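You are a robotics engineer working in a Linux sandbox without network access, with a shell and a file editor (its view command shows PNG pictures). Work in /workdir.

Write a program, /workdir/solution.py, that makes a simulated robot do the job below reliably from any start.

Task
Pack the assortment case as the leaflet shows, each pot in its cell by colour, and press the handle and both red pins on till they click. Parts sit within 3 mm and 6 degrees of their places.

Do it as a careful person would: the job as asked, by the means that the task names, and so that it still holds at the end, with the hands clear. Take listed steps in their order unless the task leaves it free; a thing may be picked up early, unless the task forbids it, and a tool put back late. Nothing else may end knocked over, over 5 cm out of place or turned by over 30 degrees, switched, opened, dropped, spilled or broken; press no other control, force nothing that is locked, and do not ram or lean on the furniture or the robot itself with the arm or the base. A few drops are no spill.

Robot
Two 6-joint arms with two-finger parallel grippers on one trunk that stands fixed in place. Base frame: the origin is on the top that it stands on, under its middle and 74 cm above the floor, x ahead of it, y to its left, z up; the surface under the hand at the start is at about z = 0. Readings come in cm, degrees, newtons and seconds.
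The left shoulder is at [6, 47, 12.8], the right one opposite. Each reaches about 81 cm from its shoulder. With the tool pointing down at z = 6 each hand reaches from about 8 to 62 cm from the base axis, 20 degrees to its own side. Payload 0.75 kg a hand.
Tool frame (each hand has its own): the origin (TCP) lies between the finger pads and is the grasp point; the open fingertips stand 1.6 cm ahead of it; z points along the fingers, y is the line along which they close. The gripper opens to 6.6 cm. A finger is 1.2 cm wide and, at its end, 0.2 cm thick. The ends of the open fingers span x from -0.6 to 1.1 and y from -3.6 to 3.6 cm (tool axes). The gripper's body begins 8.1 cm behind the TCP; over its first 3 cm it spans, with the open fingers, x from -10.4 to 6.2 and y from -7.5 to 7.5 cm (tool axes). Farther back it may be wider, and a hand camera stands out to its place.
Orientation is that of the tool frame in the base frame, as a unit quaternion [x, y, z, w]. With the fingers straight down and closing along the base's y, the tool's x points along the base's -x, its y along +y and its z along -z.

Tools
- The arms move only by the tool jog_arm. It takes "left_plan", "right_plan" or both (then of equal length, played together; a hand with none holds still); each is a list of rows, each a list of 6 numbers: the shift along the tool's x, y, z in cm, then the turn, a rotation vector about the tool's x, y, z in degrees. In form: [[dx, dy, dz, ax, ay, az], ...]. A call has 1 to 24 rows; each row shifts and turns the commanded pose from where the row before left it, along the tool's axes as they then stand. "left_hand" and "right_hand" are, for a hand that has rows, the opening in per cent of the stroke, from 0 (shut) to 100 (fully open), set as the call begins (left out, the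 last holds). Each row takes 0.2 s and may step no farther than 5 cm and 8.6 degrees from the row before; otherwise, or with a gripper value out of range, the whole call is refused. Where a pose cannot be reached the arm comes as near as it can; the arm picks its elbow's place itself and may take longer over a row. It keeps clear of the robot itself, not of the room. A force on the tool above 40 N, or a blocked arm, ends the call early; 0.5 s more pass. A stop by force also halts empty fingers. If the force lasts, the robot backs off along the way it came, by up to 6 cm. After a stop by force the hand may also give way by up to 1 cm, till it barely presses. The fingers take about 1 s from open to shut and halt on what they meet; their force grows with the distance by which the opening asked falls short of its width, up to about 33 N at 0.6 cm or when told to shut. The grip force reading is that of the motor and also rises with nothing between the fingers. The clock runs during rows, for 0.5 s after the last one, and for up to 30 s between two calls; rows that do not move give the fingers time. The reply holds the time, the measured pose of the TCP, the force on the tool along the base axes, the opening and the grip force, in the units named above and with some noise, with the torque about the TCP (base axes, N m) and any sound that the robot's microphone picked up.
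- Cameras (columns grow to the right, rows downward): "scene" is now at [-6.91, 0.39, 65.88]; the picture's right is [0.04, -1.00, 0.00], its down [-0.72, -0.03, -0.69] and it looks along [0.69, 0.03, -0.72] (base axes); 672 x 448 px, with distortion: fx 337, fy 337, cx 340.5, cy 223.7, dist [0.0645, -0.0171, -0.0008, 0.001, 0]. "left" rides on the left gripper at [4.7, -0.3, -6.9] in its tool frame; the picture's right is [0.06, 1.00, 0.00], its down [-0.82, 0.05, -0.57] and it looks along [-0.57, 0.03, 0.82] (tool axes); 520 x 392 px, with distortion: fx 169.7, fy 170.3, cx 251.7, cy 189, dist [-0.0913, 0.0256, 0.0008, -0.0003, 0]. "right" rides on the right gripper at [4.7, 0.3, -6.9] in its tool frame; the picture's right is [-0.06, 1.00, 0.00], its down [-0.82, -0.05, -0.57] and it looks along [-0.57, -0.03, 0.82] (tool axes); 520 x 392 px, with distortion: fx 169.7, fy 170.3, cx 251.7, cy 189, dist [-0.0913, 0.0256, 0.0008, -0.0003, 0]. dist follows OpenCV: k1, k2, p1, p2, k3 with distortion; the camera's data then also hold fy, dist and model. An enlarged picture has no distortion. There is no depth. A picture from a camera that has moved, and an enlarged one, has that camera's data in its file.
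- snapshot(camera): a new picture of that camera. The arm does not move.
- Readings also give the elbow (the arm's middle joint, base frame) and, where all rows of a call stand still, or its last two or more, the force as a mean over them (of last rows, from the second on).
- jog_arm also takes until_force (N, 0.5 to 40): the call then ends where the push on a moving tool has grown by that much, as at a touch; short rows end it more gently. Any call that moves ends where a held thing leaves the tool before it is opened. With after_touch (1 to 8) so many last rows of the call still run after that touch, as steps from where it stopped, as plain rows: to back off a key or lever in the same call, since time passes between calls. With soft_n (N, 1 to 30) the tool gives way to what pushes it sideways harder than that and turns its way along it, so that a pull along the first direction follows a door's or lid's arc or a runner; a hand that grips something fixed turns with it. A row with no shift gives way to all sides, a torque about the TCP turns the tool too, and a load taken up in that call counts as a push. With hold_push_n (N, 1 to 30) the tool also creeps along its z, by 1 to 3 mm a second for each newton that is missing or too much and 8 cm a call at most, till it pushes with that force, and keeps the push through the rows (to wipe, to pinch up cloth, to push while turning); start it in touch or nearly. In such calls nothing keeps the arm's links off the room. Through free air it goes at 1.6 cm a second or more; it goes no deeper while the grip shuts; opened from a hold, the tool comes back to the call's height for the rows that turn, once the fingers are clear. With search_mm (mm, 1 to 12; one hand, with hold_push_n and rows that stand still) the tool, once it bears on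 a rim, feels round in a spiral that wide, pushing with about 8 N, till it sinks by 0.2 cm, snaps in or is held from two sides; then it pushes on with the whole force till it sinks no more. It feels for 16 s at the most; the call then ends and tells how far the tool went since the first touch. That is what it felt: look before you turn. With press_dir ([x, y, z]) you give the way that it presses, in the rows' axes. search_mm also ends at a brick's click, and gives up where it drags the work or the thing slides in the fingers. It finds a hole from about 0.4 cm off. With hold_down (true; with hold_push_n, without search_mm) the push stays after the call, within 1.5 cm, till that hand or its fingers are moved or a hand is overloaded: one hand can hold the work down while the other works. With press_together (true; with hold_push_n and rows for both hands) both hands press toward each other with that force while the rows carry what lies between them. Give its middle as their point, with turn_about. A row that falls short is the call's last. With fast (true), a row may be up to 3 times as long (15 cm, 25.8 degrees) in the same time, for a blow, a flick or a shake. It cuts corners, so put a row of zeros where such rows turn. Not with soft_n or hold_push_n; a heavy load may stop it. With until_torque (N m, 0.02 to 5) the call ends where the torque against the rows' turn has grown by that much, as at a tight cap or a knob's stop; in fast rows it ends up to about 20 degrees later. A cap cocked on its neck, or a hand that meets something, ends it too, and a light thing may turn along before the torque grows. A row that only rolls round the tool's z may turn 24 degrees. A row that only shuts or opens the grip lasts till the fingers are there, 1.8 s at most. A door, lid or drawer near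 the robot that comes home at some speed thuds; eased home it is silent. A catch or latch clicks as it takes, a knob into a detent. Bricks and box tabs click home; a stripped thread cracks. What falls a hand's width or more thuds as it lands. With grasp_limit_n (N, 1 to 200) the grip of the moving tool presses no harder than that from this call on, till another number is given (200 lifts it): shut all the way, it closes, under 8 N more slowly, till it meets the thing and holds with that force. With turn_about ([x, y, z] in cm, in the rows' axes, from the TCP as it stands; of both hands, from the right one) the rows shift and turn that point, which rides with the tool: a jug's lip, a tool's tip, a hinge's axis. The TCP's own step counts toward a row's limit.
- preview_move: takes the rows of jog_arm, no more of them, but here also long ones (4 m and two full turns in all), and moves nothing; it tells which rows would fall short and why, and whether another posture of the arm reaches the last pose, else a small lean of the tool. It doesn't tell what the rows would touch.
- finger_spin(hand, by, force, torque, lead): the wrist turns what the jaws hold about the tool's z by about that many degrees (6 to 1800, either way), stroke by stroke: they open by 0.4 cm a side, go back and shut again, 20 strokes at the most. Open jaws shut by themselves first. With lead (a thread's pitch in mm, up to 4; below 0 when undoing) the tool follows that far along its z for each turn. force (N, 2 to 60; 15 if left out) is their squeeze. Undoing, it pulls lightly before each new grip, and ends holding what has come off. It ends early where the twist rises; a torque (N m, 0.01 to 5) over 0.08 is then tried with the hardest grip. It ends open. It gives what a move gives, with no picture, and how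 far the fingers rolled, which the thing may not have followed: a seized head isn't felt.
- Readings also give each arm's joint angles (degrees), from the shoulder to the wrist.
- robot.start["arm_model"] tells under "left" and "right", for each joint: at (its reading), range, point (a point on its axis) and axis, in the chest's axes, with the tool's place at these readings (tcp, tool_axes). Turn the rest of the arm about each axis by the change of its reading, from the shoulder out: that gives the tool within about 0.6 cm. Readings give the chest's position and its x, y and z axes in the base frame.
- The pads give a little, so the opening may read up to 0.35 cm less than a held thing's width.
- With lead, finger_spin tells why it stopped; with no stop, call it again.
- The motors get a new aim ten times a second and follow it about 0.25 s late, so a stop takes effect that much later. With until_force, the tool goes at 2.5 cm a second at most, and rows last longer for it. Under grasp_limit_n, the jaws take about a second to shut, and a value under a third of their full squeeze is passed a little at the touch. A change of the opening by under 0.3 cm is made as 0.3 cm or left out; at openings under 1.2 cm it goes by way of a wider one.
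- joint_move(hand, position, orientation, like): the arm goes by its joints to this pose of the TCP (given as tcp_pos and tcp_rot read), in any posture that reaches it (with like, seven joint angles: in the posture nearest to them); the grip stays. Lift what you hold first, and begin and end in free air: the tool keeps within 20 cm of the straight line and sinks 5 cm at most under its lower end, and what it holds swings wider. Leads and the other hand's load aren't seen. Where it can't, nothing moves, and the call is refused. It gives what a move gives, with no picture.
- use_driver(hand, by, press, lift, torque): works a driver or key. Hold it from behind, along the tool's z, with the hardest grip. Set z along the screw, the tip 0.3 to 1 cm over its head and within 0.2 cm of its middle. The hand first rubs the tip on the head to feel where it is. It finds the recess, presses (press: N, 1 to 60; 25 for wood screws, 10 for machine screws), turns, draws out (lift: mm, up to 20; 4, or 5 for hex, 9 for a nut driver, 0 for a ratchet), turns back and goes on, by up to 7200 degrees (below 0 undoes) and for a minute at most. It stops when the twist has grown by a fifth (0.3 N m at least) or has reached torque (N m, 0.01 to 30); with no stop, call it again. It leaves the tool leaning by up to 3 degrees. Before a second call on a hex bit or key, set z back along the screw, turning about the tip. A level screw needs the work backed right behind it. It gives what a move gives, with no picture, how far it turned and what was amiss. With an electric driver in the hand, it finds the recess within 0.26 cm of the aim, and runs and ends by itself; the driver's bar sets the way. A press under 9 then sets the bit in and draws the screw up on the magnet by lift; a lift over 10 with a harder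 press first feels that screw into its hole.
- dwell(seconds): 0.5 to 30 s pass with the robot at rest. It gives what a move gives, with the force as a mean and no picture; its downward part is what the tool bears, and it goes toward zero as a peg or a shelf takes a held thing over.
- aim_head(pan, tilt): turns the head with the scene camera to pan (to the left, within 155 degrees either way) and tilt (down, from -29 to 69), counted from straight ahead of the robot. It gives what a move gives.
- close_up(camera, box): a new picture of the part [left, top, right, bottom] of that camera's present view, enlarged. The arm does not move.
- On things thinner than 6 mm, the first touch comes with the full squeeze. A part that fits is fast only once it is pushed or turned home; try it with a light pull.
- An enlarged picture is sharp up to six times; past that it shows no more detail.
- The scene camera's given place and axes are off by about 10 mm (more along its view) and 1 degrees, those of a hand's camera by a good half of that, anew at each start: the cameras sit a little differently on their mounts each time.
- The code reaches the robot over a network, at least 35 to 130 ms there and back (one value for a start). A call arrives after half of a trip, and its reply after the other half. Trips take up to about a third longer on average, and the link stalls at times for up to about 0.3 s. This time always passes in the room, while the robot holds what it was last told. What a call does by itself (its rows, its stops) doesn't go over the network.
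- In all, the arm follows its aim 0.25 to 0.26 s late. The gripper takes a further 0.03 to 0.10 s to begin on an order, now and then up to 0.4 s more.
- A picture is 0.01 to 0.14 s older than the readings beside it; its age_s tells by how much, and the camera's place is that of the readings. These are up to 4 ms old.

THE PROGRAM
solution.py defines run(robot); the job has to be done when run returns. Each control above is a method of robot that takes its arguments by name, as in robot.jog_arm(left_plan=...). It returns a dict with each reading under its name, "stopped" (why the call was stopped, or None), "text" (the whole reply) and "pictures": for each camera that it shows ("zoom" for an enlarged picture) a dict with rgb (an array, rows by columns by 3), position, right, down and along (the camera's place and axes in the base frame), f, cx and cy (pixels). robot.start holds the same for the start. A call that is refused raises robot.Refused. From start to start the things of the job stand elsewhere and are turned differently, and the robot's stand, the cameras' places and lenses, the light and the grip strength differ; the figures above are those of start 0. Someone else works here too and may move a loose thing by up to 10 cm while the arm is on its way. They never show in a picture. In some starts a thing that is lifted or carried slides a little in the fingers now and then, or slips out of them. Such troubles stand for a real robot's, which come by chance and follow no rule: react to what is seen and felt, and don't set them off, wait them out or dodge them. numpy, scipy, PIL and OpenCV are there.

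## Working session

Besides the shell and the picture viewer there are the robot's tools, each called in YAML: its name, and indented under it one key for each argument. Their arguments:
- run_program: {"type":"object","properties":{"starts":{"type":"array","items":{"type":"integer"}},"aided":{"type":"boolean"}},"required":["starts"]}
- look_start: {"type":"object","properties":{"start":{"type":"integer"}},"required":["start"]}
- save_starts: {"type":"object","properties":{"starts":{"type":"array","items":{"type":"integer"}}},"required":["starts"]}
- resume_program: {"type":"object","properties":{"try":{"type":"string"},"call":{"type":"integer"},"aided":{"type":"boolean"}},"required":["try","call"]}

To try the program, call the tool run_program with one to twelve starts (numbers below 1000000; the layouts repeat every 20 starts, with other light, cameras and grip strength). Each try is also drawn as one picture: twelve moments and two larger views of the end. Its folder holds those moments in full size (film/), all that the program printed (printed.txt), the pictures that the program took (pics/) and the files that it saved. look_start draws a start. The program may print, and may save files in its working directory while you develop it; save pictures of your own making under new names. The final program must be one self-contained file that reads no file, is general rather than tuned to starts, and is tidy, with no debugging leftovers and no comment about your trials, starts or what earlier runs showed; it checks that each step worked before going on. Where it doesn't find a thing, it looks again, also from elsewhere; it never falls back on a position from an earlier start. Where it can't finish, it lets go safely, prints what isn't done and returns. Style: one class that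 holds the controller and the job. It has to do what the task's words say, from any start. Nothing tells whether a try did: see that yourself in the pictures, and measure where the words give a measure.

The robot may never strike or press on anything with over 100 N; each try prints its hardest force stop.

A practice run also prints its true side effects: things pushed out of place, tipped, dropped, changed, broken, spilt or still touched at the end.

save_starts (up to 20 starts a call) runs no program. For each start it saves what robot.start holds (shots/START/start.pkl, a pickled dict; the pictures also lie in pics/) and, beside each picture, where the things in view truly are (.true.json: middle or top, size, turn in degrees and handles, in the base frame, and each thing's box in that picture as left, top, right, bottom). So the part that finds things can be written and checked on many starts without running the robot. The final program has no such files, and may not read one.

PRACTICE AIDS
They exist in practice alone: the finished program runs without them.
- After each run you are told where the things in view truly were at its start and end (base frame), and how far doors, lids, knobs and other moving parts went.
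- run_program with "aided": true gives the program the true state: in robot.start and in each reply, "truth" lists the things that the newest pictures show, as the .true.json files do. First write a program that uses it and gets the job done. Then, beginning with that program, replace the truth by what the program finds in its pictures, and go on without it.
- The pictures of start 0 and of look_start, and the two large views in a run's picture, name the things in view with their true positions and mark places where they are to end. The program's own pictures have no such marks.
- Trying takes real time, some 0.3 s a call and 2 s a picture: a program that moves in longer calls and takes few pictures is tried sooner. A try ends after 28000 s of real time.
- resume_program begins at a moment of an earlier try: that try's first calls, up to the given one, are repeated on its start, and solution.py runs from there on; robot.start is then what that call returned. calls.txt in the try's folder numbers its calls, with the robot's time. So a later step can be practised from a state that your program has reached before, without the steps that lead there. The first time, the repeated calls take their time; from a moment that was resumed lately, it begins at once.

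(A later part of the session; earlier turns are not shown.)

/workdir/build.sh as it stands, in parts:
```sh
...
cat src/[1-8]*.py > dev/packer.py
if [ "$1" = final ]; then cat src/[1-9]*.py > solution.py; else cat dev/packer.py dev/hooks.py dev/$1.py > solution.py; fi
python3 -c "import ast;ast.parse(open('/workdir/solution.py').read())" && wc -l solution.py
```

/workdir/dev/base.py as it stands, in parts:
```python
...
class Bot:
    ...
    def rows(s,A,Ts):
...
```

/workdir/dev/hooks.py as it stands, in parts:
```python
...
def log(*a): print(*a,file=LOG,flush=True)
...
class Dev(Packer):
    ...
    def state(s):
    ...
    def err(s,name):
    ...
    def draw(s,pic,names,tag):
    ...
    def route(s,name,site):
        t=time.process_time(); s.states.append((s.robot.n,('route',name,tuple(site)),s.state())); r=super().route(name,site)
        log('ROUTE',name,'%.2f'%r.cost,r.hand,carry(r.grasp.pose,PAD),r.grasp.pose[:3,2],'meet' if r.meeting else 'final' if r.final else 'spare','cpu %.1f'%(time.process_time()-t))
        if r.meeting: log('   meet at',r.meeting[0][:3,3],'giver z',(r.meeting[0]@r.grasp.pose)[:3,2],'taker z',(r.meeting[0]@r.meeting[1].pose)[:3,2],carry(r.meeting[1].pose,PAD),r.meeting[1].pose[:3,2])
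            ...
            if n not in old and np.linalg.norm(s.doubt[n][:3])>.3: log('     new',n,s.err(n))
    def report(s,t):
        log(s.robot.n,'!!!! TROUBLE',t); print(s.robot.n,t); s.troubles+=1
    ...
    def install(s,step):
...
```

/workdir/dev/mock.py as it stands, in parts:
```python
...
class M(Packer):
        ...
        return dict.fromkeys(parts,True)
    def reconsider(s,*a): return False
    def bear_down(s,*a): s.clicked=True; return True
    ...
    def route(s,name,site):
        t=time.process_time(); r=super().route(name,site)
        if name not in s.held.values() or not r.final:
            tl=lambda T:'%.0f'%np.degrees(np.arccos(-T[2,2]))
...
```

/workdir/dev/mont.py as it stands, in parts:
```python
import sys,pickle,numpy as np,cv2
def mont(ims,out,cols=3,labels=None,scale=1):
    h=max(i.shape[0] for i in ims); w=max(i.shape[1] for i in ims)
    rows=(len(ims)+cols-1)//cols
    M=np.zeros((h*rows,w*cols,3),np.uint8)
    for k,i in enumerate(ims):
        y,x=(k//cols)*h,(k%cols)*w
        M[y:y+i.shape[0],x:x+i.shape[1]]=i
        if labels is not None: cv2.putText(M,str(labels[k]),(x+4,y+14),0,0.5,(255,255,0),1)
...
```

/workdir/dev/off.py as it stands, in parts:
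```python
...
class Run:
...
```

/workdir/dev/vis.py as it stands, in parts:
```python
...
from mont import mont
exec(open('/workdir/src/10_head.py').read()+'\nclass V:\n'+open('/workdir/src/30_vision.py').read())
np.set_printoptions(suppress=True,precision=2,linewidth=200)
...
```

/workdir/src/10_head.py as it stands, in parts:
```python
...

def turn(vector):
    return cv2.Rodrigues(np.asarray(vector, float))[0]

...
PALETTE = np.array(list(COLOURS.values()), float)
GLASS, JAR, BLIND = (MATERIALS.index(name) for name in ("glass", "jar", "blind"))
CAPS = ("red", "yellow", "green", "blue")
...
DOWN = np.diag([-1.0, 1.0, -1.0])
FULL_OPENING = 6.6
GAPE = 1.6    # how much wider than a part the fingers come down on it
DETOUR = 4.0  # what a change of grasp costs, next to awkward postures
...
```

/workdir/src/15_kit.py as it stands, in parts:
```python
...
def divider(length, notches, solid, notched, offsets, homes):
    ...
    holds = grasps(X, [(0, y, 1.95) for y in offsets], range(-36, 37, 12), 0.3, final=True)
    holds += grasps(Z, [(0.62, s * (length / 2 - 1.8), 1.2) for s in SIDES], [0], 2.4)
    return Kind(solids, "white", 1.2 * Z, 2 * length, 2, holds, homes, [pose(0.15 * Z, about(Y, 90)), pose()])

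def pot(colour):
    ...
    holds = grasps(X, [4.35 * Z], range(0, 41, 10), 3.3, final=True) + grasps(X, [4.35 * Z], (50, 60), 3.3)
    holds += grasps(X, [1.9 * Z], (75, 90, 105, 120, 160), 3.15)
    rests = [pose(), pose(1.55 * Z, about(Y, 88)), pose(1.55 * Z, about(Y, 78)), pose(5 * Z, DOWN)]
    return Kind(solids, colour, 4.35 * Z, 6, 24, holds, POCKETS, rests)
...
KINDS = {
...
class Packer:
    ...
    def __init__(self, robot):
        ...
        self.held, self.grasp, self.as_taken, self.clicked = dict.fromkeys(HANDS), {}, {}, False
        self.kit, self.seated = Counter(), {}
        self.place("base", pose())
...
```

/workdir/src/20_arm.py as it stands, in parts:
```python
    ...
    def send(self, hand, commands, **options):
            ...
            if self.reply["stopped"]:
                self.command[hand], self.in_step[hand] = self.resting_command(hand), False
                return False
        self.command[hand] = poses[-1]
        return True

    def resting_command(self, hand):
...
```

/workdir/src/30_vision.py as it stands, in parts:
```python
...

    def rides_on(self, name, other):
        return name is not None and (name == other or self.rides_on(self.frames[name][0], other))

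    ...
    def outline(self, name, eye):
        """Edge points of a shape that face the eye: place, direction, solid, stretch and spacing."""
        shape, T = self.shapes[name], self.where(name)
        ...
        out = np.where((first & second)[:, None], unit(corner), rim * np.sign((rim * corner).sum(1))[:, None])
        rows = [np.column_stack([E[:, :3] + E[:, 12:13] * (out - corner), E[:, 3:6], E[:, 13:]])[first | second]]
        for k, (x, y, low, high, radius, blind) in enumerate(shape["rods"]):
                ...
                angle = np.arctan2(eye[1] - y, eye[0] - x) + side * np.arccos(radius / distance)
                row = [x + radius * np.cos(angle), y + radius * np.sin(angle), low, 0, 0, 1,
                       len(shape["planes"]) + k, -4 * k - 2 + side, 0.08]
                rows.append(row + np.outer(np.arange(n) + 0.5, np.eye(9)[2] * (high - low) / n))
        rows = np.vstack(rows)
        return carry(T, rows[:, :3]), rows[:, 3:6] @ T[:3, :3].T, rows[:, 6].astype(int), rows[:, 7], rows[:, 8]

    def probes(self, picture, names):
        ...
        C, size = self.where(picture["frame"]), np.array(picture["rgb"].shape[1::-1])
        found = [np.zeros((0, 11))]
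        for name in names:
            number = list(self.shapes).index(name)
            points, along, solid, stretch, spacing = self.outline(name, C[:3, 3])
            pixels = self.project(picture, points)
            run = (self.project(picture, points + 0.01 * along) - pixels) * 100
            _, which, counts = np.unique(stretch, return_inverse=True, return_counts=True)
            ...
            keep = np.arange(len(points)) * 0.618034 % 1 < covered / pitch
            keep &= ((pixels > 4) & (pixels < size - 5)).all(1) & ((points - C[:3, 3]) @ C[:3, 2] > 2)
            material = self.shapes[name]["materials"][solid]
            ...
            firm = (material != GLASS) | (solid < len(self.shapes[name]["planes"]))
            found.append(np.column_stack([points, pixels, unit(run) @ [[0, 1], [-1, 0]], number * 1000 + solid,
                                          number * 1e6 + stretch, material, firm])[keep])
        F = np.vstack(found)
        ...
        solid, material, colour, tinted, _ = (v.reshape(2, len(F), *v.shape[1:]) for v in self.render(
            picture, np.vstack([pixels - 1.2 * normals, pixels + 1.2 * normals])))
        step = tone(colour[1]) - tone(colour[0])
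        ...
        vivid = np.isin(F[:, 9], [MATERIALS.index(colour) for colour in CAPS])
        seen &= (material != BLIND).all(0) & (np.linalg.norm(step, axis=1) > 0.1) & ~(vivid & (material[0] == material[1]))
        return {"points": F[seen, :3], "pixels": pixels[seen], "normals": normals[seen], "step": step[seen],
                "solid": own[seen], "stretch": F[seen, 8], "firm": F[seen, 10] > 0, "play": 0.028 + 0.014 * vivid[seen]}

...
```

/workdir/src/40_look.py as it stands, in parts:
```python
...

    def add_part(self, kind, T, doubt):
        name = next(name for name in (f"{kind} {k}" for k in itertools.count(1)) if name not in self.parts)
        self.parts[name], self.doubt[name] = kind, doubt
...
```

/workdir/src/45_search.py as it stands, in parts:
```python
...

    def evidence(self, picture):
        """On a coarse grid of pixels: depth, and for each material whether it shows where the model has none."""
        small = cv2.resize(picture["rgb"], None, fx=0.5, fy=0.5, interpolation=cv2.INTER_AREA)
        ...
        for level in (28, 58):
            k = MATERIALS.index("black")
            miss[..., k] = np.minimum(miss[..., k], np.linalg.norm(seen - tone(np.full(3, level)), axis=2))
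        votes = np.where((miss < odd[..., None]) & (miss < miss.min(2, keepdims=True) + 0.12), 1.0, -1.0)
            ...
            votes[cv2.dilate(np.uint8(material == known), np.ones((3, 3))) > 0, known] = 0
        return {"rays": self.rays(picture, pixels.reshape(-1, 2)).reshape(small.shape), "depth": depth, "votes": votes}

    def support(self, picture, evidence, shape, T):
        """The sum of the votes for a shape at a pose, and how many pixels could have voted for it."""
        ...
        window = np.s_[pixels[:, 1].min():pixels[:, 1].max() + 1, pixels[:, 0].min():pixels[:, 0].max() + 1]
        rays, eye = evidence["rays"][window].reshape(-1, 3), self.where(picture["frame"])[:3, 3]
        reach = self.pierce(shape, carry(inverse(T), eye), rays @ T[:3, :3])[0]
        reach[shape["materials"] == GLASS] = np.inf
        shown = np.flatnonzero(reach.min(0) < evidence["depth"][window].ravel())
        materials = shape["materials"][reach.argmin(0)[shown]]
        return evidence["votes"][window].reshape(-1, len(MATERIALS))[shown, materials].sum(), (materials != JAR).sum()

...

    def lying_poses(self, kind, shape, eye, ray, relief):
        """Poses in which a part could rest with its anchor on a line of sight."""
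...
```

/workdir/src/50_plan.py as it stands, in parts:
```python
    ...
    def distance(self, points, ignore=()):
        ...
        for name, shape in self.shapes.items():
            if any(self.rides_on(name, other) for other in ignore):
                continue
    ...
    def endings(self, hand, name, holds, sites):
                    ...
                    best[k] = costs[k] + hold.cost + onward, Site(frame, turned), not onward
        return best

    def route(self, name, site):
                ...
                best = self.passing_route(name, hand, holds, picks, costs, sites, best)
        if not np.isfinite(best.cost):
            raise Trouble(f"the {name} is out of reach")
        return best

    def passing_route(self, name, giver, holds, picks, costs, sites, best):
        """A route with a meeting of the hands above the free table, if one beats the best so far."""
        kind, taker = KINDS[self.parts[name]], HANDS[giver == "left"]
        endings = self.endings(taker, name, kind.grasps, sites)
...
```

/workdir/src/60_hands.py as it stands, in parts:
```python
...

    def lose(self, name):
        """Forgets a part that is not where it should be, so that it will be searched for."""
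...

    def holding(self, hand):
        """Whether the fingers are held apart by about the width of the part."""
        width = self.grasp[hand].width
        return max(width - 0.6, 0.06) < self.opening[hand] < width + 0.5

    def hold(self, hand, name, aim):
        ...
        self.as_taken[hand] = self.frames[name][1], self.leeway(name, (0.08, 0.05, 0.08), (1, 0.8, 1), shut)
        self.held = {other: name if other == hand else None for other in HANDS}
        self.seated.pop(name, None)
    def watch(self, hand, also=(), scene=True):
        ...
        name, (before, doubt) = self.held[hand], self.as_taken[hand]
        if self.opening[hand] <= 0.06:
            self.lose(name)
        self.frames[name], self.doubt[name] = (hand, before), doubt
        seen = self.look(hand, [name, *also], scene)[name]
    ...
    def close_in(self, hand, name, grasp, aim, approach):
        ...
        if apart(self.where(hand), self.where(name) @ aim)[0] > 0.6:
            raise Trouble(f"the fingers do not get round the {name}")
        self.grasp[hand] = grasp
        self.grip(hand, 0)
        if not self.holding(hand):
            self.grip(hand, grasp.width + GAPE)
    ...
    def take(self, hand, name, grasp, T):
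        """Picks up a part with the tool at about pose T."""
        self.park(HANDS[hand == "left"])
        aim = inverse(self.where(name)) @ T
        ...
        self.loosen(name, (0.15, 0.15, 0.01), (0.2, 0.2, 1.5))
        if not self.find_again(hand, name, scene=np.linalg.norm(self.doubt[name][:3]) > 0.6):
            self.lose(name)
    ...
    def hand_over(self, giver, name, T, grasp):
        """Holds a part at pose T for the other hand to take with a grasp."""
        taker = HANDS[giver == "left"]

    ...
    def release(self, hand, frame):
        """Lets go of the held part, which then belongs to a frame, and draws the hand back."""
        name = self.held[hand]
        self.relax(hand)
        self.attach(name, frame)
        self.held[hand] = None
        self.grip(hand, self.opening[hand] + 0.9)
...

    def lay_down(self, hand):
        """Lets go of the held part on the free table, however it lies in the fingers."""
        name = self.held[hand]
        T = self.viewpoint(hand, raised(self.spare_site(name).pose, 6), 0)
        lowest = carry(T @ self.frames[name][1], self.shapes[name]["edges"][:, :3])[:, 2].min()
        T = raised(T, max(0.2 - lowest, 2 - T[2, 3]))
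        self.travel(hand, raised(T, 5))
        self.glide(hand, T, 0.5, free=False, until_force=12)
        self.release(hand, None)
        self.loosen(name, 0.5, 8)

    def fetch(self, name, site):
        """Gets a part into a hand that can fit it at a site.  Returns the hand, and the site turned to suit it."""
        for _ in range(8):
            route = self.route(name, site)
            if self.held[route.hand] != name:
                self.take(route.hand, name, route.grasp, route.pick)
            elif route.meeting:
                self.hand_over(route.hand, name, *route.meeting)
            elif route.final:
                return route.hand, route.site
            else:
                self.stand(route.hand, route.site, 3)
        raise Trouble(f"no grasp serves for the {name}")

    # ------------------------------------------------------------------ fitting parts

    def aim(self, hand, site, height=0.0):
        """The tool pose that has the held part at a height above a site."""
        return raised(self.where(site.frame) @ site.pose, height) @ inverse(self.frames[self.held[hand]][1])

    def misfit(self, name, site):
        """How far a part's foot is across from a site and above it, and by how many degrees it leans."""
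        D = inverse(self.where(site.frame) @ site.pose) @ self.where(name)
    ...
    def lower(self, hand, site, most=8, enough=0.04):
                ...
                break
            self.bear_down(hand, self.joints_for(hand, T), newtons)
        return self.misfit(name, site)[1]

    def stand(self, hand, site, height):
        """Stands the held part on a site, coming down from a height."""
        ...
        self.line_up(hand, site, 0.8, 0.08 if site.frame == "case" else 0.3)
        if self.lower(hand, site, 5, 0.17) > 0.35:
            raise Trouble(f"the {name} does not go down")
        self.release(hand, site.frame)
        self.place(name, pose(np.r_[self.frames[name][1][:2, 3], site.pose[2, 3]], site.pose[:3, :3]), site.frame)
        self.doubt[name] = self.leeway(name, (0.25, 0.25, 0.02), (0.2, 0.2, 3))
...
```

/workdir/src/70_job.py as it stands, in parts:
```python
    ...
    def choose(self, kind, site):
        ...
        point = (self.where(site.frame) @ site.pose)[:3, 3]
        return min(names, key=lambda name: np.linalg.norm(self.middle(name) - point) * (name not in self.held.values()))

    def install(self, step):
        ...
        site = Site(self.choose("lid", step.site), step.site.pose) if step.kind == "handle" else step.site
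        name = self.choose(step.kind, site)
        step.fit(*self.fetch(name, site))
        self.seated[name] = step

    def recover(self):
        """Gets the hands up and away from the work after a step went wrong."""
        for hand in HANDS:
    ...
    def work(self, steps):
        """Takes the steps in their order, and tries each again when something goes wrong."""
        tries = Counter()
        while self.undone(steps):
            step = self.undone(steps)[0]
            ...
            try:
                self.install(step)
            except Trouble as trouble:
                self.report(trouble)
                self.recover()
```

View /tmp/a.png

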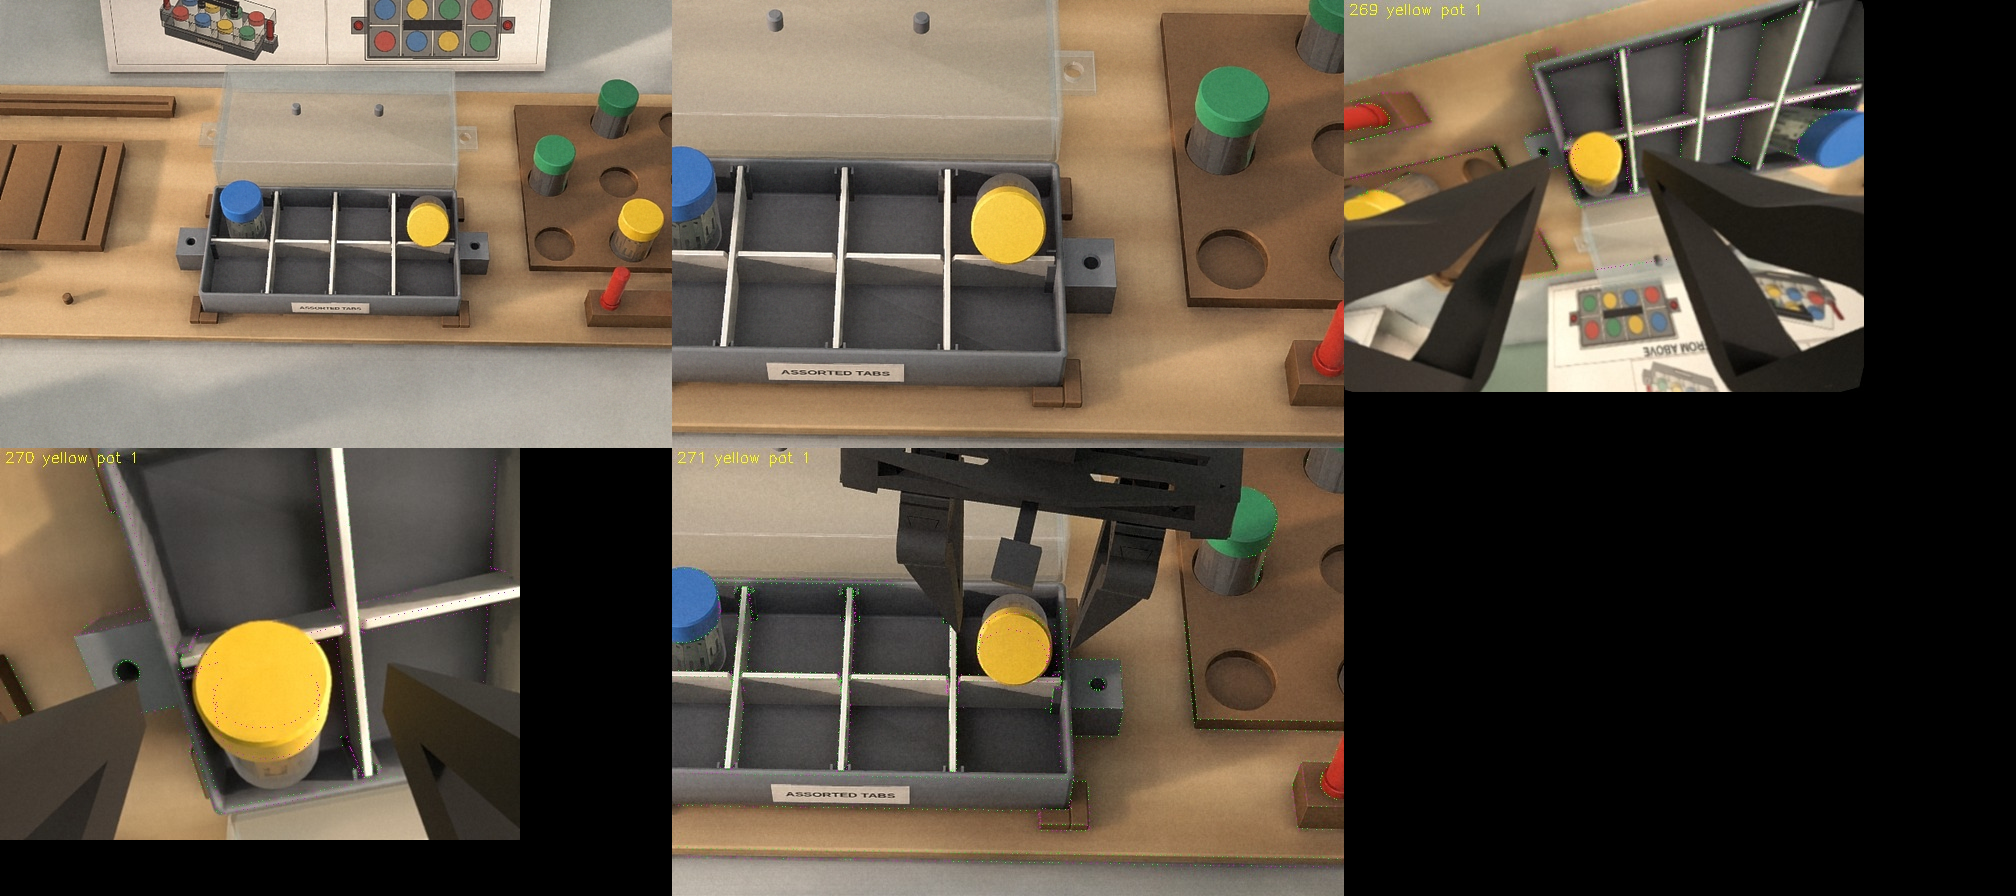

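```bash
cd /workdir && cp -r src /tmp/src_ctx5 && python3 - <<'E'
def edit(p,*pairs):
    s=open(p).read()
    for a,b in pairs:
        assert s.count(a)==1,(p,s.count(a),a)
        s=s.replace(a,b)
    open(p,'w').write(s)
def cut(p,a,b,new):
    s=open(p).read(); i=s.index(a); j=s.index(b,i) if b else len(s); open(p,'w').write(s[:i]+new+s[j:])

edit('src/30_vision.py',
('place, direction, solid, stretch and spacing."""','place, direction, rounding, solid, stretch and spacing."""'),
("E[:, 3:6], E[:, 13:]])[first | second]]","E[:, 3:6], E[:, 12:]])[first | second]]"),
("low, 0, 0, 1,\n","low, 0, 0, 1, 0,\n"),
("np.eye(9)[2]","np.eye(10)[2]"),
("rows[:, 6].astype(int), rows[:, 7], rows[:, 8]","rows[:, 6], rows[:, 7].astype(int), rows[:, 8], rows[:, 9]"),
("found = [np.zeros((0, 11))]","found = [np.zeros((0, 12))]"),
("points, along, solid, stretch, spacing = self.outline(name, C[:3, 3])\n            pixels = self.project(picture, points)\n",
 "points, along, rounding, solid, stretch, spacing = self.outline(name, C[:3, 3])\n            pixels, depth = self.project(picture, points), (points - C[:3, 3]) @ C[:3, 2]\n"),
("& ((points - C[:3, 3]) @ C[:3, 2] > 2)","& (depth > 2)"),
("            found.append(np.column_stack([points, pixels,","            aside = 1.2 + 0.5 * rounding * picture[\"f\"] / np.maximum(depth, 2)\n            found.append(np.column_stack([points, pixels,"),
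("material, firm])[keep])","material, firm, aside])[keep])"),
("np.vstack([pixels - 1.2 * normals, pixels + 1.2 * normals])))","np.vstack([pixels - F[:, 11:] * normals, pixels + F[:, 11:] * normals])))"),
("""        seen &= (material != BLIND).all(0) & (np.linalg.norm(step, axis=1) > 0.1) & ~(vivid & (material[0] == material[1]))
""","""        seen &= (material != BLIND).all(0) & (np.linalg.norm(step, axis=1) > 0.1)
        seen &= ~vivid | (material[0] != material[1]) & (material != BLACK).all(0)
"""))
edit('src/10_head.py',
('GLASS, JAR, BLIND = (MATERIALS.index(name) for name in ("glass", "jar", "blind"))','BLACK, GLASS, JAR, BLIND = (MATERIALS.index(name) for name in ("black", "glass", "jar", "blind"))'))

edit('src/15_kit.py',
("""    holds += grasps(Z, [(0.62, s * (length / 2 - 1.8), 1.2) for s in SIDES], [0], 2.4)
""","""    holds += grasps(Z, [(0.62, s * y, 1.2) for s in SIDES for y in (length / 2 - 1.8, length / 7)], [0], 2.4)
    holds += grasps(X, [(0, length / 2 - 1.5, 0.7)], (120, 150, 180, 210, 240, 270), 0.3)
"""),
("""    holds += grasps(X, [1.9 * Z], (75, 90, 105, 120, 160), 3.15)
""","""    holds += grasps(X, [1.9 * Z], (75, 90, 105, 120), 3.15) + grasps(X, [0.9 * Z], (90, 125, 160), 3.15)
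    holds += grasps(X, [4.35 * Z], (80, 105), 3.3) + grasps(Z, [(0.3, 0, 2.5)], [0], 5)
"""),
("self.kit, self.seated = Counter(), {}","self.kit, self.seated, self.lost_at = Counter(), {}, np.zeros(3)"))

edit('src/20_arm.py',
("""                self.command[hand], self.in_step[hand] = self.resting_command(hand), False
                return False
        self.command[hand] = poses[-1]
        return True
""","""                break
        done = not self.reply["stopped"]
        self.command[hand] = poses[-1] if done else self.resting_command(hand)
        self.in_step[hand] &= done
        for name in [self.held[either] for either in HANDS if self.held[either] and self.opening[either] <= SHUT]:
            self.lose(name, "has slipped out")
        return done
"""))
edit('src/10_head.py',("FULL_OPENING = 6.6\n","SHUT, FULL_OPENING = 0.06, 6.6\n"))

p='src/45_search.py'
edit(p,
('''    def evidence(self, picture):
        """On a coarse grid of pixels: depth, and for each material whether it shows where the model has none."""''',
'''    def sift(self, picture):
        """Notes on a coarse grid of a picture: depth, and for each material whether it shows where the model has none."""'''),
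('''            k = MATERIALS.index("black")
            miss[..., k] = np.minimum(miss[..., k], np.linalg.norm(seen - tone(np.full(3, level)), axis=2))''',
'''            miss[..., BLACK] = np.minimum(miss[..., BLACK], np.linalg.norm(seen - tone(np.full(3, level)), axis=2))'''),
('''        return {"rays": self.rays(picture, pixels.reshape(-1, 2)).reshape(small.shape), "depth": depth, "votes": votes}''',
'''        picture.update(rays=self.rays(picture, pixels.reshape(-1, 2)).reshape(small.shape), depth=depth, votes=votes)'''),
("def support(self, picture, evidence, shape, T):","def support(self, picture, shape, T):"),
('rays, eye = evidence["rays"][window]','rays, eye = picture["rays"][window]'),
('< evidence["depth"][window]','< picture["depth"][window]'),
('return evidence["votes"][window]','return picture["votes"][window]'))
cut(p,'    def lying_poses',None,'''    def lying_poses(self, kind, shape, eye, ray, relief, leaning):
        """Poses in which a part could rest, or also lean on something, with its anchor on a line of sight."""
        poses, long, rests = [], shape["radius"] > 8, [rest[:3, :3] for rest in kind.rests]
        if leaning:
            slopes = [0] if kind.turns > 2 else [0, -10, 10] if long else [0, -15, 15, -35, 35]
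            rests += [about(X, slope) @ about(Y, roll) for slope in slopes for roll in range(0, 180, 18)]
        for rest in rests:
            for yaw in range(0, 360, 6 if long else 15) if kind.turns == 2 or abs(rest[2, 2]) < 0.99 else [0]:
                R = about(Z, yaw) @ rest
                T = self.rested(shape, pose(eye + ray * (3 - eye[2]) / ray[2] - R @ kind.anchor, R), ray, relief)
                x, y, z = carry(T, kind.anchor)
                if z < 13 and -28 < x < 34 and -45 < y < 55:
                    poses.append(T)
        return poses

    def try_pose(self, kind, T, doubt, pictures):
        """Fits a new part from a pose.  Returns a score, which is 0 if it does not match, and its pose."""
        name = self.add_part(kind, T, doubt)
        match = self.fit(pictures, [name], {name: doubt})[1]
        strayed = np.linalg.norm(np.linalg.solve(doubt, gap(T, self.where(name))))
        T, shape = self.where(name), self.shapes[name]
        self.drop_part(name)
        votes, area = np.sum([self.support(picture, shape, T) for picture in pictures], 0)
        share, vivid = self.share(match, [name]), KINDS[kind].colour in CAPS
        sound = share > 0.5 and votes > 0.4 * area or share > 0.58 and not vivid
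        return sound * (strayed < 5) * (max(votes, 0) + 4 * match[name][0]) * np.exp(-strayed ** 2 / 60), T

    def spot_at_home(self, kind, picture):
        """The pose of one more part of a kind that a sifted picture shows in its rack."""
        model, shape = KINDS[kind], self.prepare(KINDS[kind].solids)
        doubt = spread((0.15, 0.15, 0.02), (0.3, 1.5 if "divider" in kind else 0.3, 1.5))
        for T in model.homes:
            votes, area = self.support(picture, shape, T)
            free = all(np.linalg.norm(self.where(name)[:3, 3] - T[:3, 3]) > 1.5 for name in self.parts)
            if free and area and (votes > 0.2 * area or model.colour not in CAPS):
                score, fitted = self.try_pose(kind, T, doubt, [picture])
                if score and apart(T, fitted)[0] < 0.5:
                    return fitted

    def patches(self, picture, model):
        """The lines of sight to the patches of a part's colour in a sifted picture, those of its size first."""
        mask = np.uint8(picture["votes"][..., MATERIALS.index(model.colour)] > 0)
        height, blobs = self.where(picture["frame"])[2, 3] - 2, np.zeros((0, 3))
        for size in (2, 3 + 2 * int(0.12 * picture["f"] / height)):
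            opened = cv2.morphologyEx(mask, cv2.MORPH_OPEN, np.ones((size, size)))
            _, _, stats, centres = cv2.connectedComponentsWithStats(opened)
            new = [(*centre, area) for centre, area in zip(centres[1:], stats[1:, 4])
                   if (np.hypot(*(blobs[:, :2] - centre).T) > 2).all()]
            blobs = np.vstack([blobs, np.reshape(new, (-1, 3))])
        rays = self.rays(picture, blobs[:, :2] * 2 - 0.5)
        misfit = np.abs(np.log(blobs[:, 2] * (2 * height / rays[:, 2] / picture["f"]) ** 2 / model.area))
        return [rays[k] for k in np.argsort(misfit) if rays[k, 2] < -0.2 and misfit[k] < 1.8]

    def spot_loose(self, kind, pictures, hints=()):
        """The pose of one more part of a kind, wherever it lies; it takes two pictures to find one that leans."""
        model, shape, relief = KINDS[kind], self.prepare(KINDS[kind].solids), self.relief()
        stereo, guesses = len(pictures) > 1, []
        for picture in pictures:
            self.sift(picture)
            eye = self.where(picture["frame"])[:3, 3]
            for ray in self.patches(picture, model)[:3 if stereo else 12]:
                guesses += self.lying_poses(model, shape, eye, ray, relief, stereo)
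        votes = np.array([sum(max(self.support(picture, shape, T)[0], 0) for picture in pictures) for T in guesses])
        distinct = list(hints)
        for k in np.argsort(-votes)[:(votes > 0).sum()]:
            if len(distinct) < 8 * len(pictures) and all(np.any(np.greater(apart(guesses[k], T), (3, 20))) for T in distinct):
                distinct.append(guesses[k])
        fits = [self.try_pose(kind, T, self.resting_doubt(kind, T), pictures) for T in distinct]
        score, T = max(fits, key=lambda pair: pair[0], default=(0, None))
        if score:
            return T if stereo else self.rested(shape, T, carry(T, model.anchor) - eye, relief, (-0.3, 1))

    @staticmethod
    def resting_doubt(kind, T):
        """How far a part that was put down somehow may be from a guessed pose."""
        level = abs(T[2, 2]) > 0.9998
        root = spread((0.6, 0.6, 0.3), (0.7, 0.7, 8)) if level else spread((0.6, 0.6, 0.45), 8)
        middle = T[:3, :3] @ KINDS[kind].anchor
        root[:3, 3:] = np.cross(np.eye(3), middle) @ root[3:, 3:]
        return block_diag(T[:3, :3].T, T[:3, :3].T) @ root

    def missing(self):
        return list((self.kit - Counter(self.parts.values())).elements())

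    def gather(self, pictures):
        """Adds to the model the missing parts that the scene camera's pictures show: first those in the racks."""
        for picture in pictures:
            self.sift(picture)
            for kind in self.missing():
                T = self.spot_at_home(kind, picture)
                if T is not None:
                    self.add_part(kind, T, spread((0.1, 0.1, 0.02), 0.7))
        for picture in pictures:
            for kind in self.missing():
                T = self.spot_loose(kind, [picture])
                if T is not None:
                    T = self.spot_loose(kind, [self.picture("scene", carry(T, KINDS[kind].anchor), 30)])
                if T is not None:
                    self.add_part(kind, T, self.resting_doubt(kind, T))

    def two_views(self, point, width):
        """Pictures of a place from a free hand and from the scene camera."""
        hand = min(HANDS, key=lambda hand: 99 * bool(self.held[hand]) + abs(self.where(f"{hand} stand")[1, 3] - point[1]))
        self.park(other(hand))
        self.travel(hand, self.viewpoint(hand, pose(point, ACROSS), 3 + 0.35 * width), FULL_OPENING)
        self.look(hand)
        return [self.picture(camera, point, width) for camera in (hand, "scene")]

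    def make_sure(self, name):
        """Has a closer look at a part that was only glimpsed."""
        if name not in self.held.values() and np.linalg.norm(self.doubt[name][:3]) > 0.8:
            kind, T = self.parts[name], self.where(name)
            pictures = self.two_views(self.middle(name), 2 * self.shapes[name]["radius"] + 9)
            self.drop_part(name)
            better = self.spot_loose(kind, pictures, [T])
            T = T if better is None else better
            self.add_part(kind, T, 0.5 * self.resting_doubt(kind, T), name)

    def search(self, kind=None):
        """Looks for missing parts with the scene camera; for one of the given kind, also with the hands."""
        for hand in HANDS:
            self.park(hand)
        self.gather([self.picture("scene", (4, y, 0), 58) for y in (-28, 28, 0)])
        if kind in self.missing():
            self.gather([self.picture("scene")])
        for x, y in (self.lost_at[:2], (8, 28), (8, 8), (8, -8), (8, -28), (-12, -18), (-12, 0), (-12, 18)):
            if kind in self.missing():
                T = self.spot_loose(kind, self.two_views(np.array([x, y, 2]), 34))
                if T is not None:
                    self.add_part(kind, T, self.resting_doubt(kind, T))
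''')
edit('src/40_look.py',
('''    def add_part(self, kind, T, doubt):
        name = next(''','''    def add_part(self, kind, T, doubt, name=None):
        name = name or next('''))
edit('src/10_head.py',('def turn(vector):','def other(hand):\n    return HANDS[hand == "left"]\n\n\ndef turn(vector):'))
edit('src/50_plan.py',
('any(self.rides_on(name, other) for other in ignore)','any(self.rides_on(name, frame) for frame in ignore)'),
('HANDS[giver == "left"]','other(giver)'),
('''        if not np.isfinite(best.cost):
            raise Trouble(f"the {name} is out of reach")
        return best
''','''        return best
'''))
edit('src/30_vision.py',('''    def rides_on(self, name, other):
        return name is not None and (name == other or self.rides_on(self.frames[name][0], other))''',
'''    def rides_on(self, name, frame):
        return name is not None and (name == frame or self.rides_on(self.frames[name][0], frame))'''))

p='src/60_hands.py'
cut(p,'    def lose(','    def holding','''    def lose(self, name, why="is not where it should be"):
        """Forgets where a part is, so that it will be searched for."""
        for hand in HANDS:
            if self.held[hand] == name and self.opening[hand] > SHUT:
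                self.lay_down(hand)
            elif self.held[hand] == name:
                self.held[hand] = None
        self.seated.pop(name, None)
        self.lost_at = self.middle(name)
        self.drop_part(name)
        raise Trouble(f"the {name} {why}")

''')
edit(p,
("max(width - 0.6, 0.06)","max(width - 0.6, SHUT)"),
("{other: name if other == hand else None for other in HANDS}","{hand: name, other(hand): None}"),
('''        if self.opening[hand] <= 0.06:
            self.lose(name)
''',''),
('self.park(HANDS[hand == "left"])','self.park(other(hand))'),
('taker = HANDS[giver == "left"]','taker = other(giver)'),
('''        name = self.held[hand]
        self.relax(hand)
        self.attach(name, frame)''','''        name = self.held[hand]
        self.attach(name, frame)'''),
('''            raise Trouble(f"the fingers do not get round the {name}")
''','''            raise Trouble(f"the fingers do not get round the {name}")
        if grasp.width == 2.4:
            self.bear_down(hand, self.joints_for(hand, raised(self.where(name) @ aim, -0.15)), 2)
'''),
('''        """Picks up a part with the tool at about pose T."""''','''        """Picks up a part with the tool at about pose T, unless a closer look calls for another grasp."""'''),
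("scene=np.linalg.norm(self.doubt[name][:3]) > 0.6)","scene=np.linalg.norm(self.doubt[name][:3]) > 0.45)"),
('''            route = self.route(name, site)
            if self.held[route.hand] != name:''','''            route = self.route(name, site)
            if not np.isfinite(route.cost):
                self.set_aside(name)
                break
            elif self.held[route.hand] != name:'''),
('''        if self.lower(hand, site, 5, 0.17) > 0.35:
            raise Trouble(f"the {name} does not go down")
        self.release(hand, site.frame)
''','''        self.glide(hand, self.aim(hand, site, 0.25), 0.3, free=False)
        self.settle(hand, self.aim(hand, site, 0.25), [self.frames[name][1][:3, 3]], tolerance)
        if self.misfit(name, site)[1] > 0.6:
            raise Trouble(f"the {name} does not go down")
        self.release(hand, site.frame)
'''),
('''        name = self.held[hand]
        self.arrive(hand, site, height)
        self.line_up(hand, site, 0.8, 0.08 if site.frame == "case" else 0.3)
''','''        name, tolerance = self.held[hand], 0.07 if site.frame == "case" else 0.3
        self.arrive(hand, site, height)
        self.line_up(hand, site, 0.9, 2 * tolerance)
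'''),
('''            self.bear_down(hand, self.joints_for(hand, T), newtons)
        return self.misfit(name, site)[1]
''','''            self.bear_down(hand, self.joints_for(hand, T), newtons)
        self.relax(hand)
        return self.misfit(name, site)[1]
'''))
cut(p,'    def lay_down','    def fetch','''    def lay_down(self, hand):
        """Lets go of the held part on the free table, the same way up if the arm allows it."""
        name = self.held[hand]
        spot, inside = self.spare_site(name).pose[:3, 3], self.frames[name][1]
        points = np.vstack([carry(inside, self.shapes[name]["edges"][::4, :3]), self.hand_balls(self.opening[hand])[:, :3]])
        poses = np.concatenate([self.spins(24) @ pose(rotation=R) for R in (self.where(hand)[:3, :3], DOWN)])
        for T in poses:
            T[:3, 3] = np.r_[(spot - carry(T @ inside, self.shapes[name]["middle"]))[:2], 0.25 - carry(T, points)[:, 2].min()]
        q = self.joints_for(hand, poses)
        cramped = np.maximum(0.2 - self.clearance(hand, q, self.opening[hand], ["table"], name), 0)
        T = poses[np.argmin(self.strain(q) + np.repeat([0, 2], 24) + 5 * cramped)]
        self.travel(hand, raised(T, 4))
        self.glide(hand, T, 0.5, free=False, until_force=15)
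        self.release(hand, None)
        self.loosen(name, 0.5, 8)

    def set_aside(self, name):
        """Moves a part to the free table with any grasp; if none gets at it, a part that hems it in."""
        near = [part for part in self.parts if self.parts[part].endswith(("pot", "pin")) and part != name]
        near.sort(key=lambda part: np.linalg.norm(self.middle(part) - self.middle(name)))
        for part in [name] + near[:2]:
            holds = KINDS[self.parts[part]].grasps
            options = [(cost, hand, hold, T) for hand in HANDS
                       for hold, T, cost in zip(holds, *self.site_costs(hand, part, self.where(part), holds, GAPE))]
            cost, hand, hold, T = min(options, key=lambda option: option[0])
            if np.isfinite(cost) and not any(self.held.values()):
                self.take(hand, part, hold, T)
                break
        for hand in HANDS:
            if self.held[hand]:
                self.lay_down(hand)

''')
p='src/70_job.py'
edit(p,
('''        return min(names, key=lambda name: np.linalg.norm(self.middle(name) - point) * (name not in self.held.values()))
''','''        name = min(names, key=lambda name: np.linalg.norm(self.middle(name) - point) * (name not in self.held.values()))
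        self.make_sure(name)
        return name

    def strays(self):
        """The parts that lie in or on the case without being fitted."""
        return [name for name in self.parts if name not in self.seated and name not in self.held.values()
                and "lid" not in name and (np.abs(self.middle(name)[:2]) < (6, 12)).all()]
'''),
('''        name = self.choose(step.kind, site)
''','''        name = self.choose(step.kind, site)
        for stray in set(self.strays()) - {name} if step.kind != "pin" else ():
            self.make_sure(stray)
            self.set_aside(stray)
            raise Trouble(f"the {stray} was in the way")
'''),
('''        tries = Counter()
''','''        tries, troubled = Counter(), False
'''),
("> 8:","> 12:"),
('''                self.install(step)
            except Trouble as trouble:
                self.report(trouble)
                self.recover()
''','''                if troubled:
                    self.recover()
                self.install(step)
                troubled = False
            except Trouble as trouble:
                self.report(trouble)
                troubled = True
'''))
edit('dev/hooks.py',
("        log('ROUTE'","        if not np.isfinite(r.cost): log('NO ROUTE',name); return r\n        log('ROUTE'"),
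("    def report(s,t):","""    def spot_loose(s,kind,pics,*a):
        if len(pics)>1: s.states.append((s.robot.n,('spot',kind,[p['n'] for p in pics],a),s.state()))
        t=time.process_time(); T=super().spot_loose(kind,pics,*a)
        if len(pics)>1:
            if T is None: log(s.robot.n,'two views:',kind,'NOT FOUND')
            else:
                n=s.add_part(kind,T,spread(1,1)); log(s.robot.n,'two views:',kind,s.err(n),'cpu %.1f'%(time.process_time()-t))
                for p in pics: s.draw(p,[n],kind)
                s.drop_part(n)
        return T
    def lay_down(s,hand):
        log(s.robot.n,'lay_down',s.held[hand]); super().lay_down(hand)
    def report(s,t):"""))
edit('dev/mock.py',("    def reconsider(s,*a)","    def make_sure(s,n): pass\n    def reconsider(s,*a)"),
("        if name not in s.held.values() or not r.final:","        if not np.isfinite(r.cost): print('NO ROUTE',name)\n        elif name not in s.held.values() or not r.final:"))
E
./build.sh e3; time python3 dev/mock.py 1 7;  python3 dev/z.py 011_start0 2 440 297 288 224
```

```text
1947 solution.py
== 1 [29.5  3.5  0. ]
   red pot 2 4.3 right pick 2 meet 44 49 cpu 1.6
   red pot 2 4.3 right pick - meet 46 47 cpu 1.1
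   handle 1 5.7 left pick 2 meet 39 52 cpu 0.3
   handle 1 5.5 left pick - meet 37 57 cpu 0.2
   pin 1 3.1 right pick 30 put 30 cpu 0.2
   rows 2166 pics 174 t 7
== 7 [30.5 -6.5  0. ]
   short divider 1 7.6 left pick 36 meet 24 24 cpu 0.5
   short divider 1 5.2 left pick - meet 20 28 cpu 0.3
   red pot 2 4.4 right pick 3 meet 40 37 cpu 1.4
   red pot 2 4.2 right pick - meet 36 41 cpu 1.0
   handle 1 5.2 left pick 3 meet 46 44 cpu 0.5
   handle 1 4.7 left pick - meet 36 54 cpu 0.3
   rows 2526 pics 181 t 8
297 {'yellow pot 1': True} [49.   58.    7.54] err [-0.03 -0.    0.08] tilt 0.4/1
288 {'yellow pot 1': True} [55.   59.   12.54] err [-0.04 -0.    0.05] tilt 1.6/0
224 {'blue pot 1': True} [56.   60.   10.16] err [-0.01 -0.04  0.08] tilt 0.8/0
real	0m22.244s
user	0m25.139s
sys	0m0.452s
```

```bash
cd /workdir && cat > /tmp/tv.py <<'E'
import sys; sys.path.insert(0,'/workdir/dev')
from off import *
r=Run('011_start1'); p=r.at(268); print(p.info); p.look(*p.info)
pics=[p.pictures[1],dict(p.pictures[2],frame='scene camera')]
T0=p.where('yellow pot 1'); p.drop_part('yellow pot 1')
t=time.time(); T=p.spot_loose('yellow pot',pics,[T0]); print(time.time()-t)
print(carry(T,2.5*Z),np.degrees(np.arccos(T[2,2])),'true [ 2.  -7.7  4.1] 46')
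n=p.add_part('yellow pot',T,spread(.3,3))
site=Site('case',CELLS[1]); t=time.time(); R=p.route(n,site); print(R.cost,R.hand,carry(R.grasp.pose,PAD),R.grasp.pose[:3,2],R.final,R.meeting is not None,time.time()-t)
r=Run('011_start7'); p=r.at(331); print(p.info)
R=p.route('yellow pot 1',site); print(R.cost,R.hand,carry(R.grasp.pose,PAD),R.grasp.pose[:3,2],R.final,R.meeting is not None,time.time()-t)
E
python3 /tmp/tv.py
```

```text
('right', ['yellow pot 1'], np.True_)
2.687441110610962
[ 1.35 -6.25  4.34] 55.36816582454602 true [ 2.  -7.7  4.1] 46
2.0320527257539522 right [0.   0.   4.35] [ 0.    0.5  -0.87] True False 0.24996328353881836
None
4.744014747026068 right [0.3 0.  2.5] [-1.  0.  0.] False True 2.0619089603424072
```

```bash
cd /workdir && cat > /tmp/tv.py <<'E'
import sys; sys.path.insert(0,'/workdir/dev')
from off import *
class P(Packer):
    def try_pose(s,kind,T,doubt,pics):
        f=s.fit; m=[]
        def g(*a): r=f(*a); m.append(list(r[1].values())[0]); return r
        s.fit=g; sc,T2=super().try_pose(kind,T,doubt,pics); del s.fit
        sh=s.prepare(KINDS[kind].solids)
        print(carry(T,4.35*Z),T[:3,2],'->',carry(T2,4.35*Z),T2[:3,2],round(sc),m[0],[s.support(p,sh,T2) for p in pics]); return sc,T2
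r=Run('011_start1'); p=r.at(268,P); print(p.info); p.look(*p.info)
pics=[p.pictures[1],dict(p.pictures[2],frame='scene camera')]
T0=p.where('yellow pot 1'); p.drop_part('yellow pot 1')
t=time.time(); T=p.spot_loose('yellow pot',pics,[T0]); print(time.time()-t)
print(carry(T,2.5*Z),np.degrees(np.arccos(T[2,2])),'true [ 2.  -7.7  4.1] 46')
n=p.add_part('yellow pot',T,spread(.3,3))
V=lambda q,k: cv2.resize(np.uint8(q['votes'][...,k]*100+128),None,fx=2,fy=2,interpolation=0)[...,None].repeat(3,2)
mont([overlay(p,q,[n],1) for q in pics]+[V(q,JAR) for q in pics],'/tmp/a.png',2,scale=1)
E
python3 /tmp/tv.py | sed 's/np.float64//g;s/np.int64//g'
```

```text
('right', ['yellow pot 1'], np.True_)
[ 2.24 -7.75  2.78] [ 0.94 -0.13 -0.32] -> [ 1.16 -7.65  4.46] [ 0.83 -0.13 -0.54] 0 [29.   79.   -2.27] [((3726.0), (1320)), ((978.0), (458))]
[ 0.49 -7.54  5.9 ] [0.4  0.7  0.59] -> [ 0.68 -7.75  4.95] [-0.    0.55  0.84] 0 [ 46.   126.     2.11] [((3397.0), (3536)), ((1178.0), (1134))]
[ 0.25 -7.51  6.52] [ 0.21 -0.78  0.59] -> [ 0.74 -7.59  5.38] [-0.18 -0.59  0.79] 0 [ 44.   122.    -0.88] [((4003.0), (3711)), ((1301.0), (1123))]
[ 0.52 -7.55  5.8 ] [ 0.42 -0.42  0.81] -> [ 0.78 -7.62  5.27] [-0.02 -0.27  0.96] 0 [ 31.   125.    -7.21] [((3845.5), (3716)), ((1294.5), (1163))]
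[ 0.62 -7.56  5.54] [0.51 0.29 0.81] -> [ 0.8  -7.76  4.85] [0.3  0.27 0.92] 0 [ 41.   117.    -1.91] [((3722.0), (3388)), ((1351.5), (1067))]
[ 0.56 -7.55  5.7 ] [-0.   -0.59  0.81] -> [ 0.66 -7.64  5.46] [-0.16 -0.43  0.89] 5210 [ 66.   127.    11.35] [((3951.0), (3865)), ((1278.0), (1162))]
[ 0.63 -7.56  5.52] [0.31 0.   0.95] -> [ 0.72 -7.61  5.39] [-0.11 -0.05  0.99] 4382 [ 65.   126.     9.84] [((3698.5), (3764)), ((1195.5), (1177))]
[ 0.6  -7.56  5.61] [ 0.27 -0.15  0.95] -> [ 0.72 -7.64  5.38] [-0.13 -0.11  0.99] 4454 [ 67.   125.     9.02] [((3686.5), (3762)), ((1183.5), (1174))]
[ 0.35 -7.52  6.26] [0.15 0.57 0.81] -> [ 0.67 -7.62  5.29] [-0.16  0.39  0.91] 4417 [ 64.   125.    12.34] [((3728.0), (3763)), ((1230.0), (1188))]
[ 0.54 -7.55  5.76] [ 0.15 -0.27  0.95] -> [ 0.68 -7.65  5.44] [-0.15 -0.08  0.99] 4572 [ 72.  129.   12.5] [((3689.0), (3793)), ((1162.5), (1175))]
[ 0.23 -7.51  6.56] [0.   0.81 0.59] -> [ 0.69 -7.63  5.26] [-0.28  0.6   0.75] 4284 [ 69.   120.    14.31] [((3866.0), (3716)), ((1276.0), (1179))]
[ 0.78 -7.58  5.12] [ 0.57 -0.15  0.81] -> [ 0.81 -7.63  5.07] [ 0.16 -0.05  0.99] 0 [ 49.   119.    -0.58] [((3833.0), (3584)), ((1381.5), (1136))]
[ 0.54 -7.55  5.76] [0.22 0.22 0.95] -> [ 0.56 -7.64  5.57] [-0.1   0.21  0.97] 0 [ 56.  130.    8.4] [((3794.0), (3944)), ((1258.5), (1185))]
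[ 0.81 -7.59  5.05] [-0.4  -0.7   0.59] -> [ 0.66 -7.61  5.39] [-0.37 -0.73  0.57] 5653 [ 67.   117.    12.32] [((4086.5), (3491)), ((1373.5), (1086))]
[ 0.74 -7.58  5.23] [-0.7  -0.4   0.59] -> [ 0.79 -7.62  5.16] [-0.67 -0.04  0.74] 4455 [ 60.   119.     8.64] [((3737.0), (3664)), ((1141.0), (1139))]
[ 0.78 -7.58  5.13] [-0.4   0.7   0.59] -> [ 0.72 -7.69  5.21] [-0.45  0.45  0.77] 4705 [ 66.   127.    12.06] [((3690.5), (3701)), ((1203.5), (1188))]
2.598294973373413
[ 1.35 -6.25  4.34] 55.36816582454602 true [ 2.  -7.7  4.1] 46
```

View /tmp/a.png

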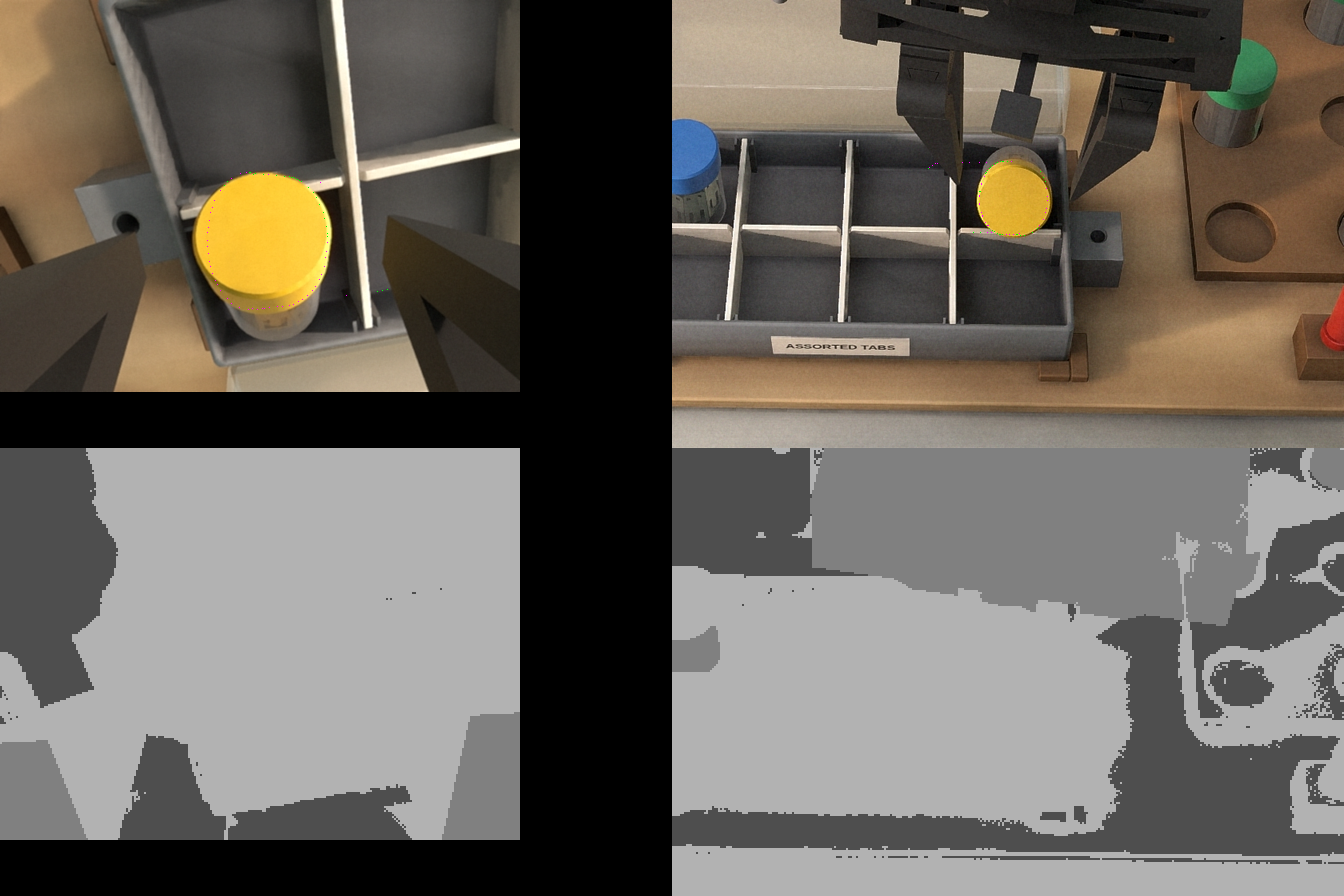

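```bash
cd /workdir && cat > /tmp/tv2.py <<'E'
import sys; sys.path.insert(0,'/workdir/dev')
from off import *
r=Run('011_start1'); p=r.at(268); p.look(*p.info)
print([x for x in r.calls[271][3]['truth'] if 'yellow' in x['name']])
pics=[p.pictures[1],dict(p.pictures[2],frame='scene camera')]
p.drop_part('yellow pot 1')
R=about(Y,-46); T=pose(np.array([2,-7.7,4.1])-R@(2.5*Z),R)
n=p.add_part('yellow pot',T,spread(.3,3))
print(p.fit(pics,[n],{n:p.leeway(n,.2,2)})[1], p.middle(n), p.where(n)[:3,2])
ims=[]
for q,k in zip(pics,(3,4)):
    im=cv2.resize(q['rgb'].astype(np.uint8),None,fx=k,fy=k,interpolation=cv2.INTER_CUBIC)
    pts=p.outline(n,p.where(q['frame'])[:3,3])[0]
    for u in ((p.project(q,pts)+.5)*k-.5).round().astype(int): im[u[1],u[0]]=(255,0,255)
    c=(p.project(q,p.middle(n))*k).astype(int); ims.append(im[max(c[1]-330,0):c[1]+300,c[0]-300:c[0]+300])
mont(ims,'/tmp/a.png',2,scale=1)
E
python3 /tmp/tv2.py
```

```text
[{'name': 'yellow-lidded pot', 'centre': [33.2, -4.7, 4.1], 'size': [3.3, 3.3, 5.0], 'yaw': -76.0, 'tilt': 46, 'foot_top_z': [0.8, 7.4]}, {'name': 'yellow-lidded pot', 'centre': [32.6, -21.5, 3.6], 'size': [3.3, 3.3, 5.0], 'yaw': -90.0, 'tilt': 0, 'foot_top_z': [1.1, 6.1]}]
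{'yellow pot 1': array([ 63. , 115. ,  10.6])} [ 2.04 -7.74  4.05] [-0.72  0.04  0.69]
```

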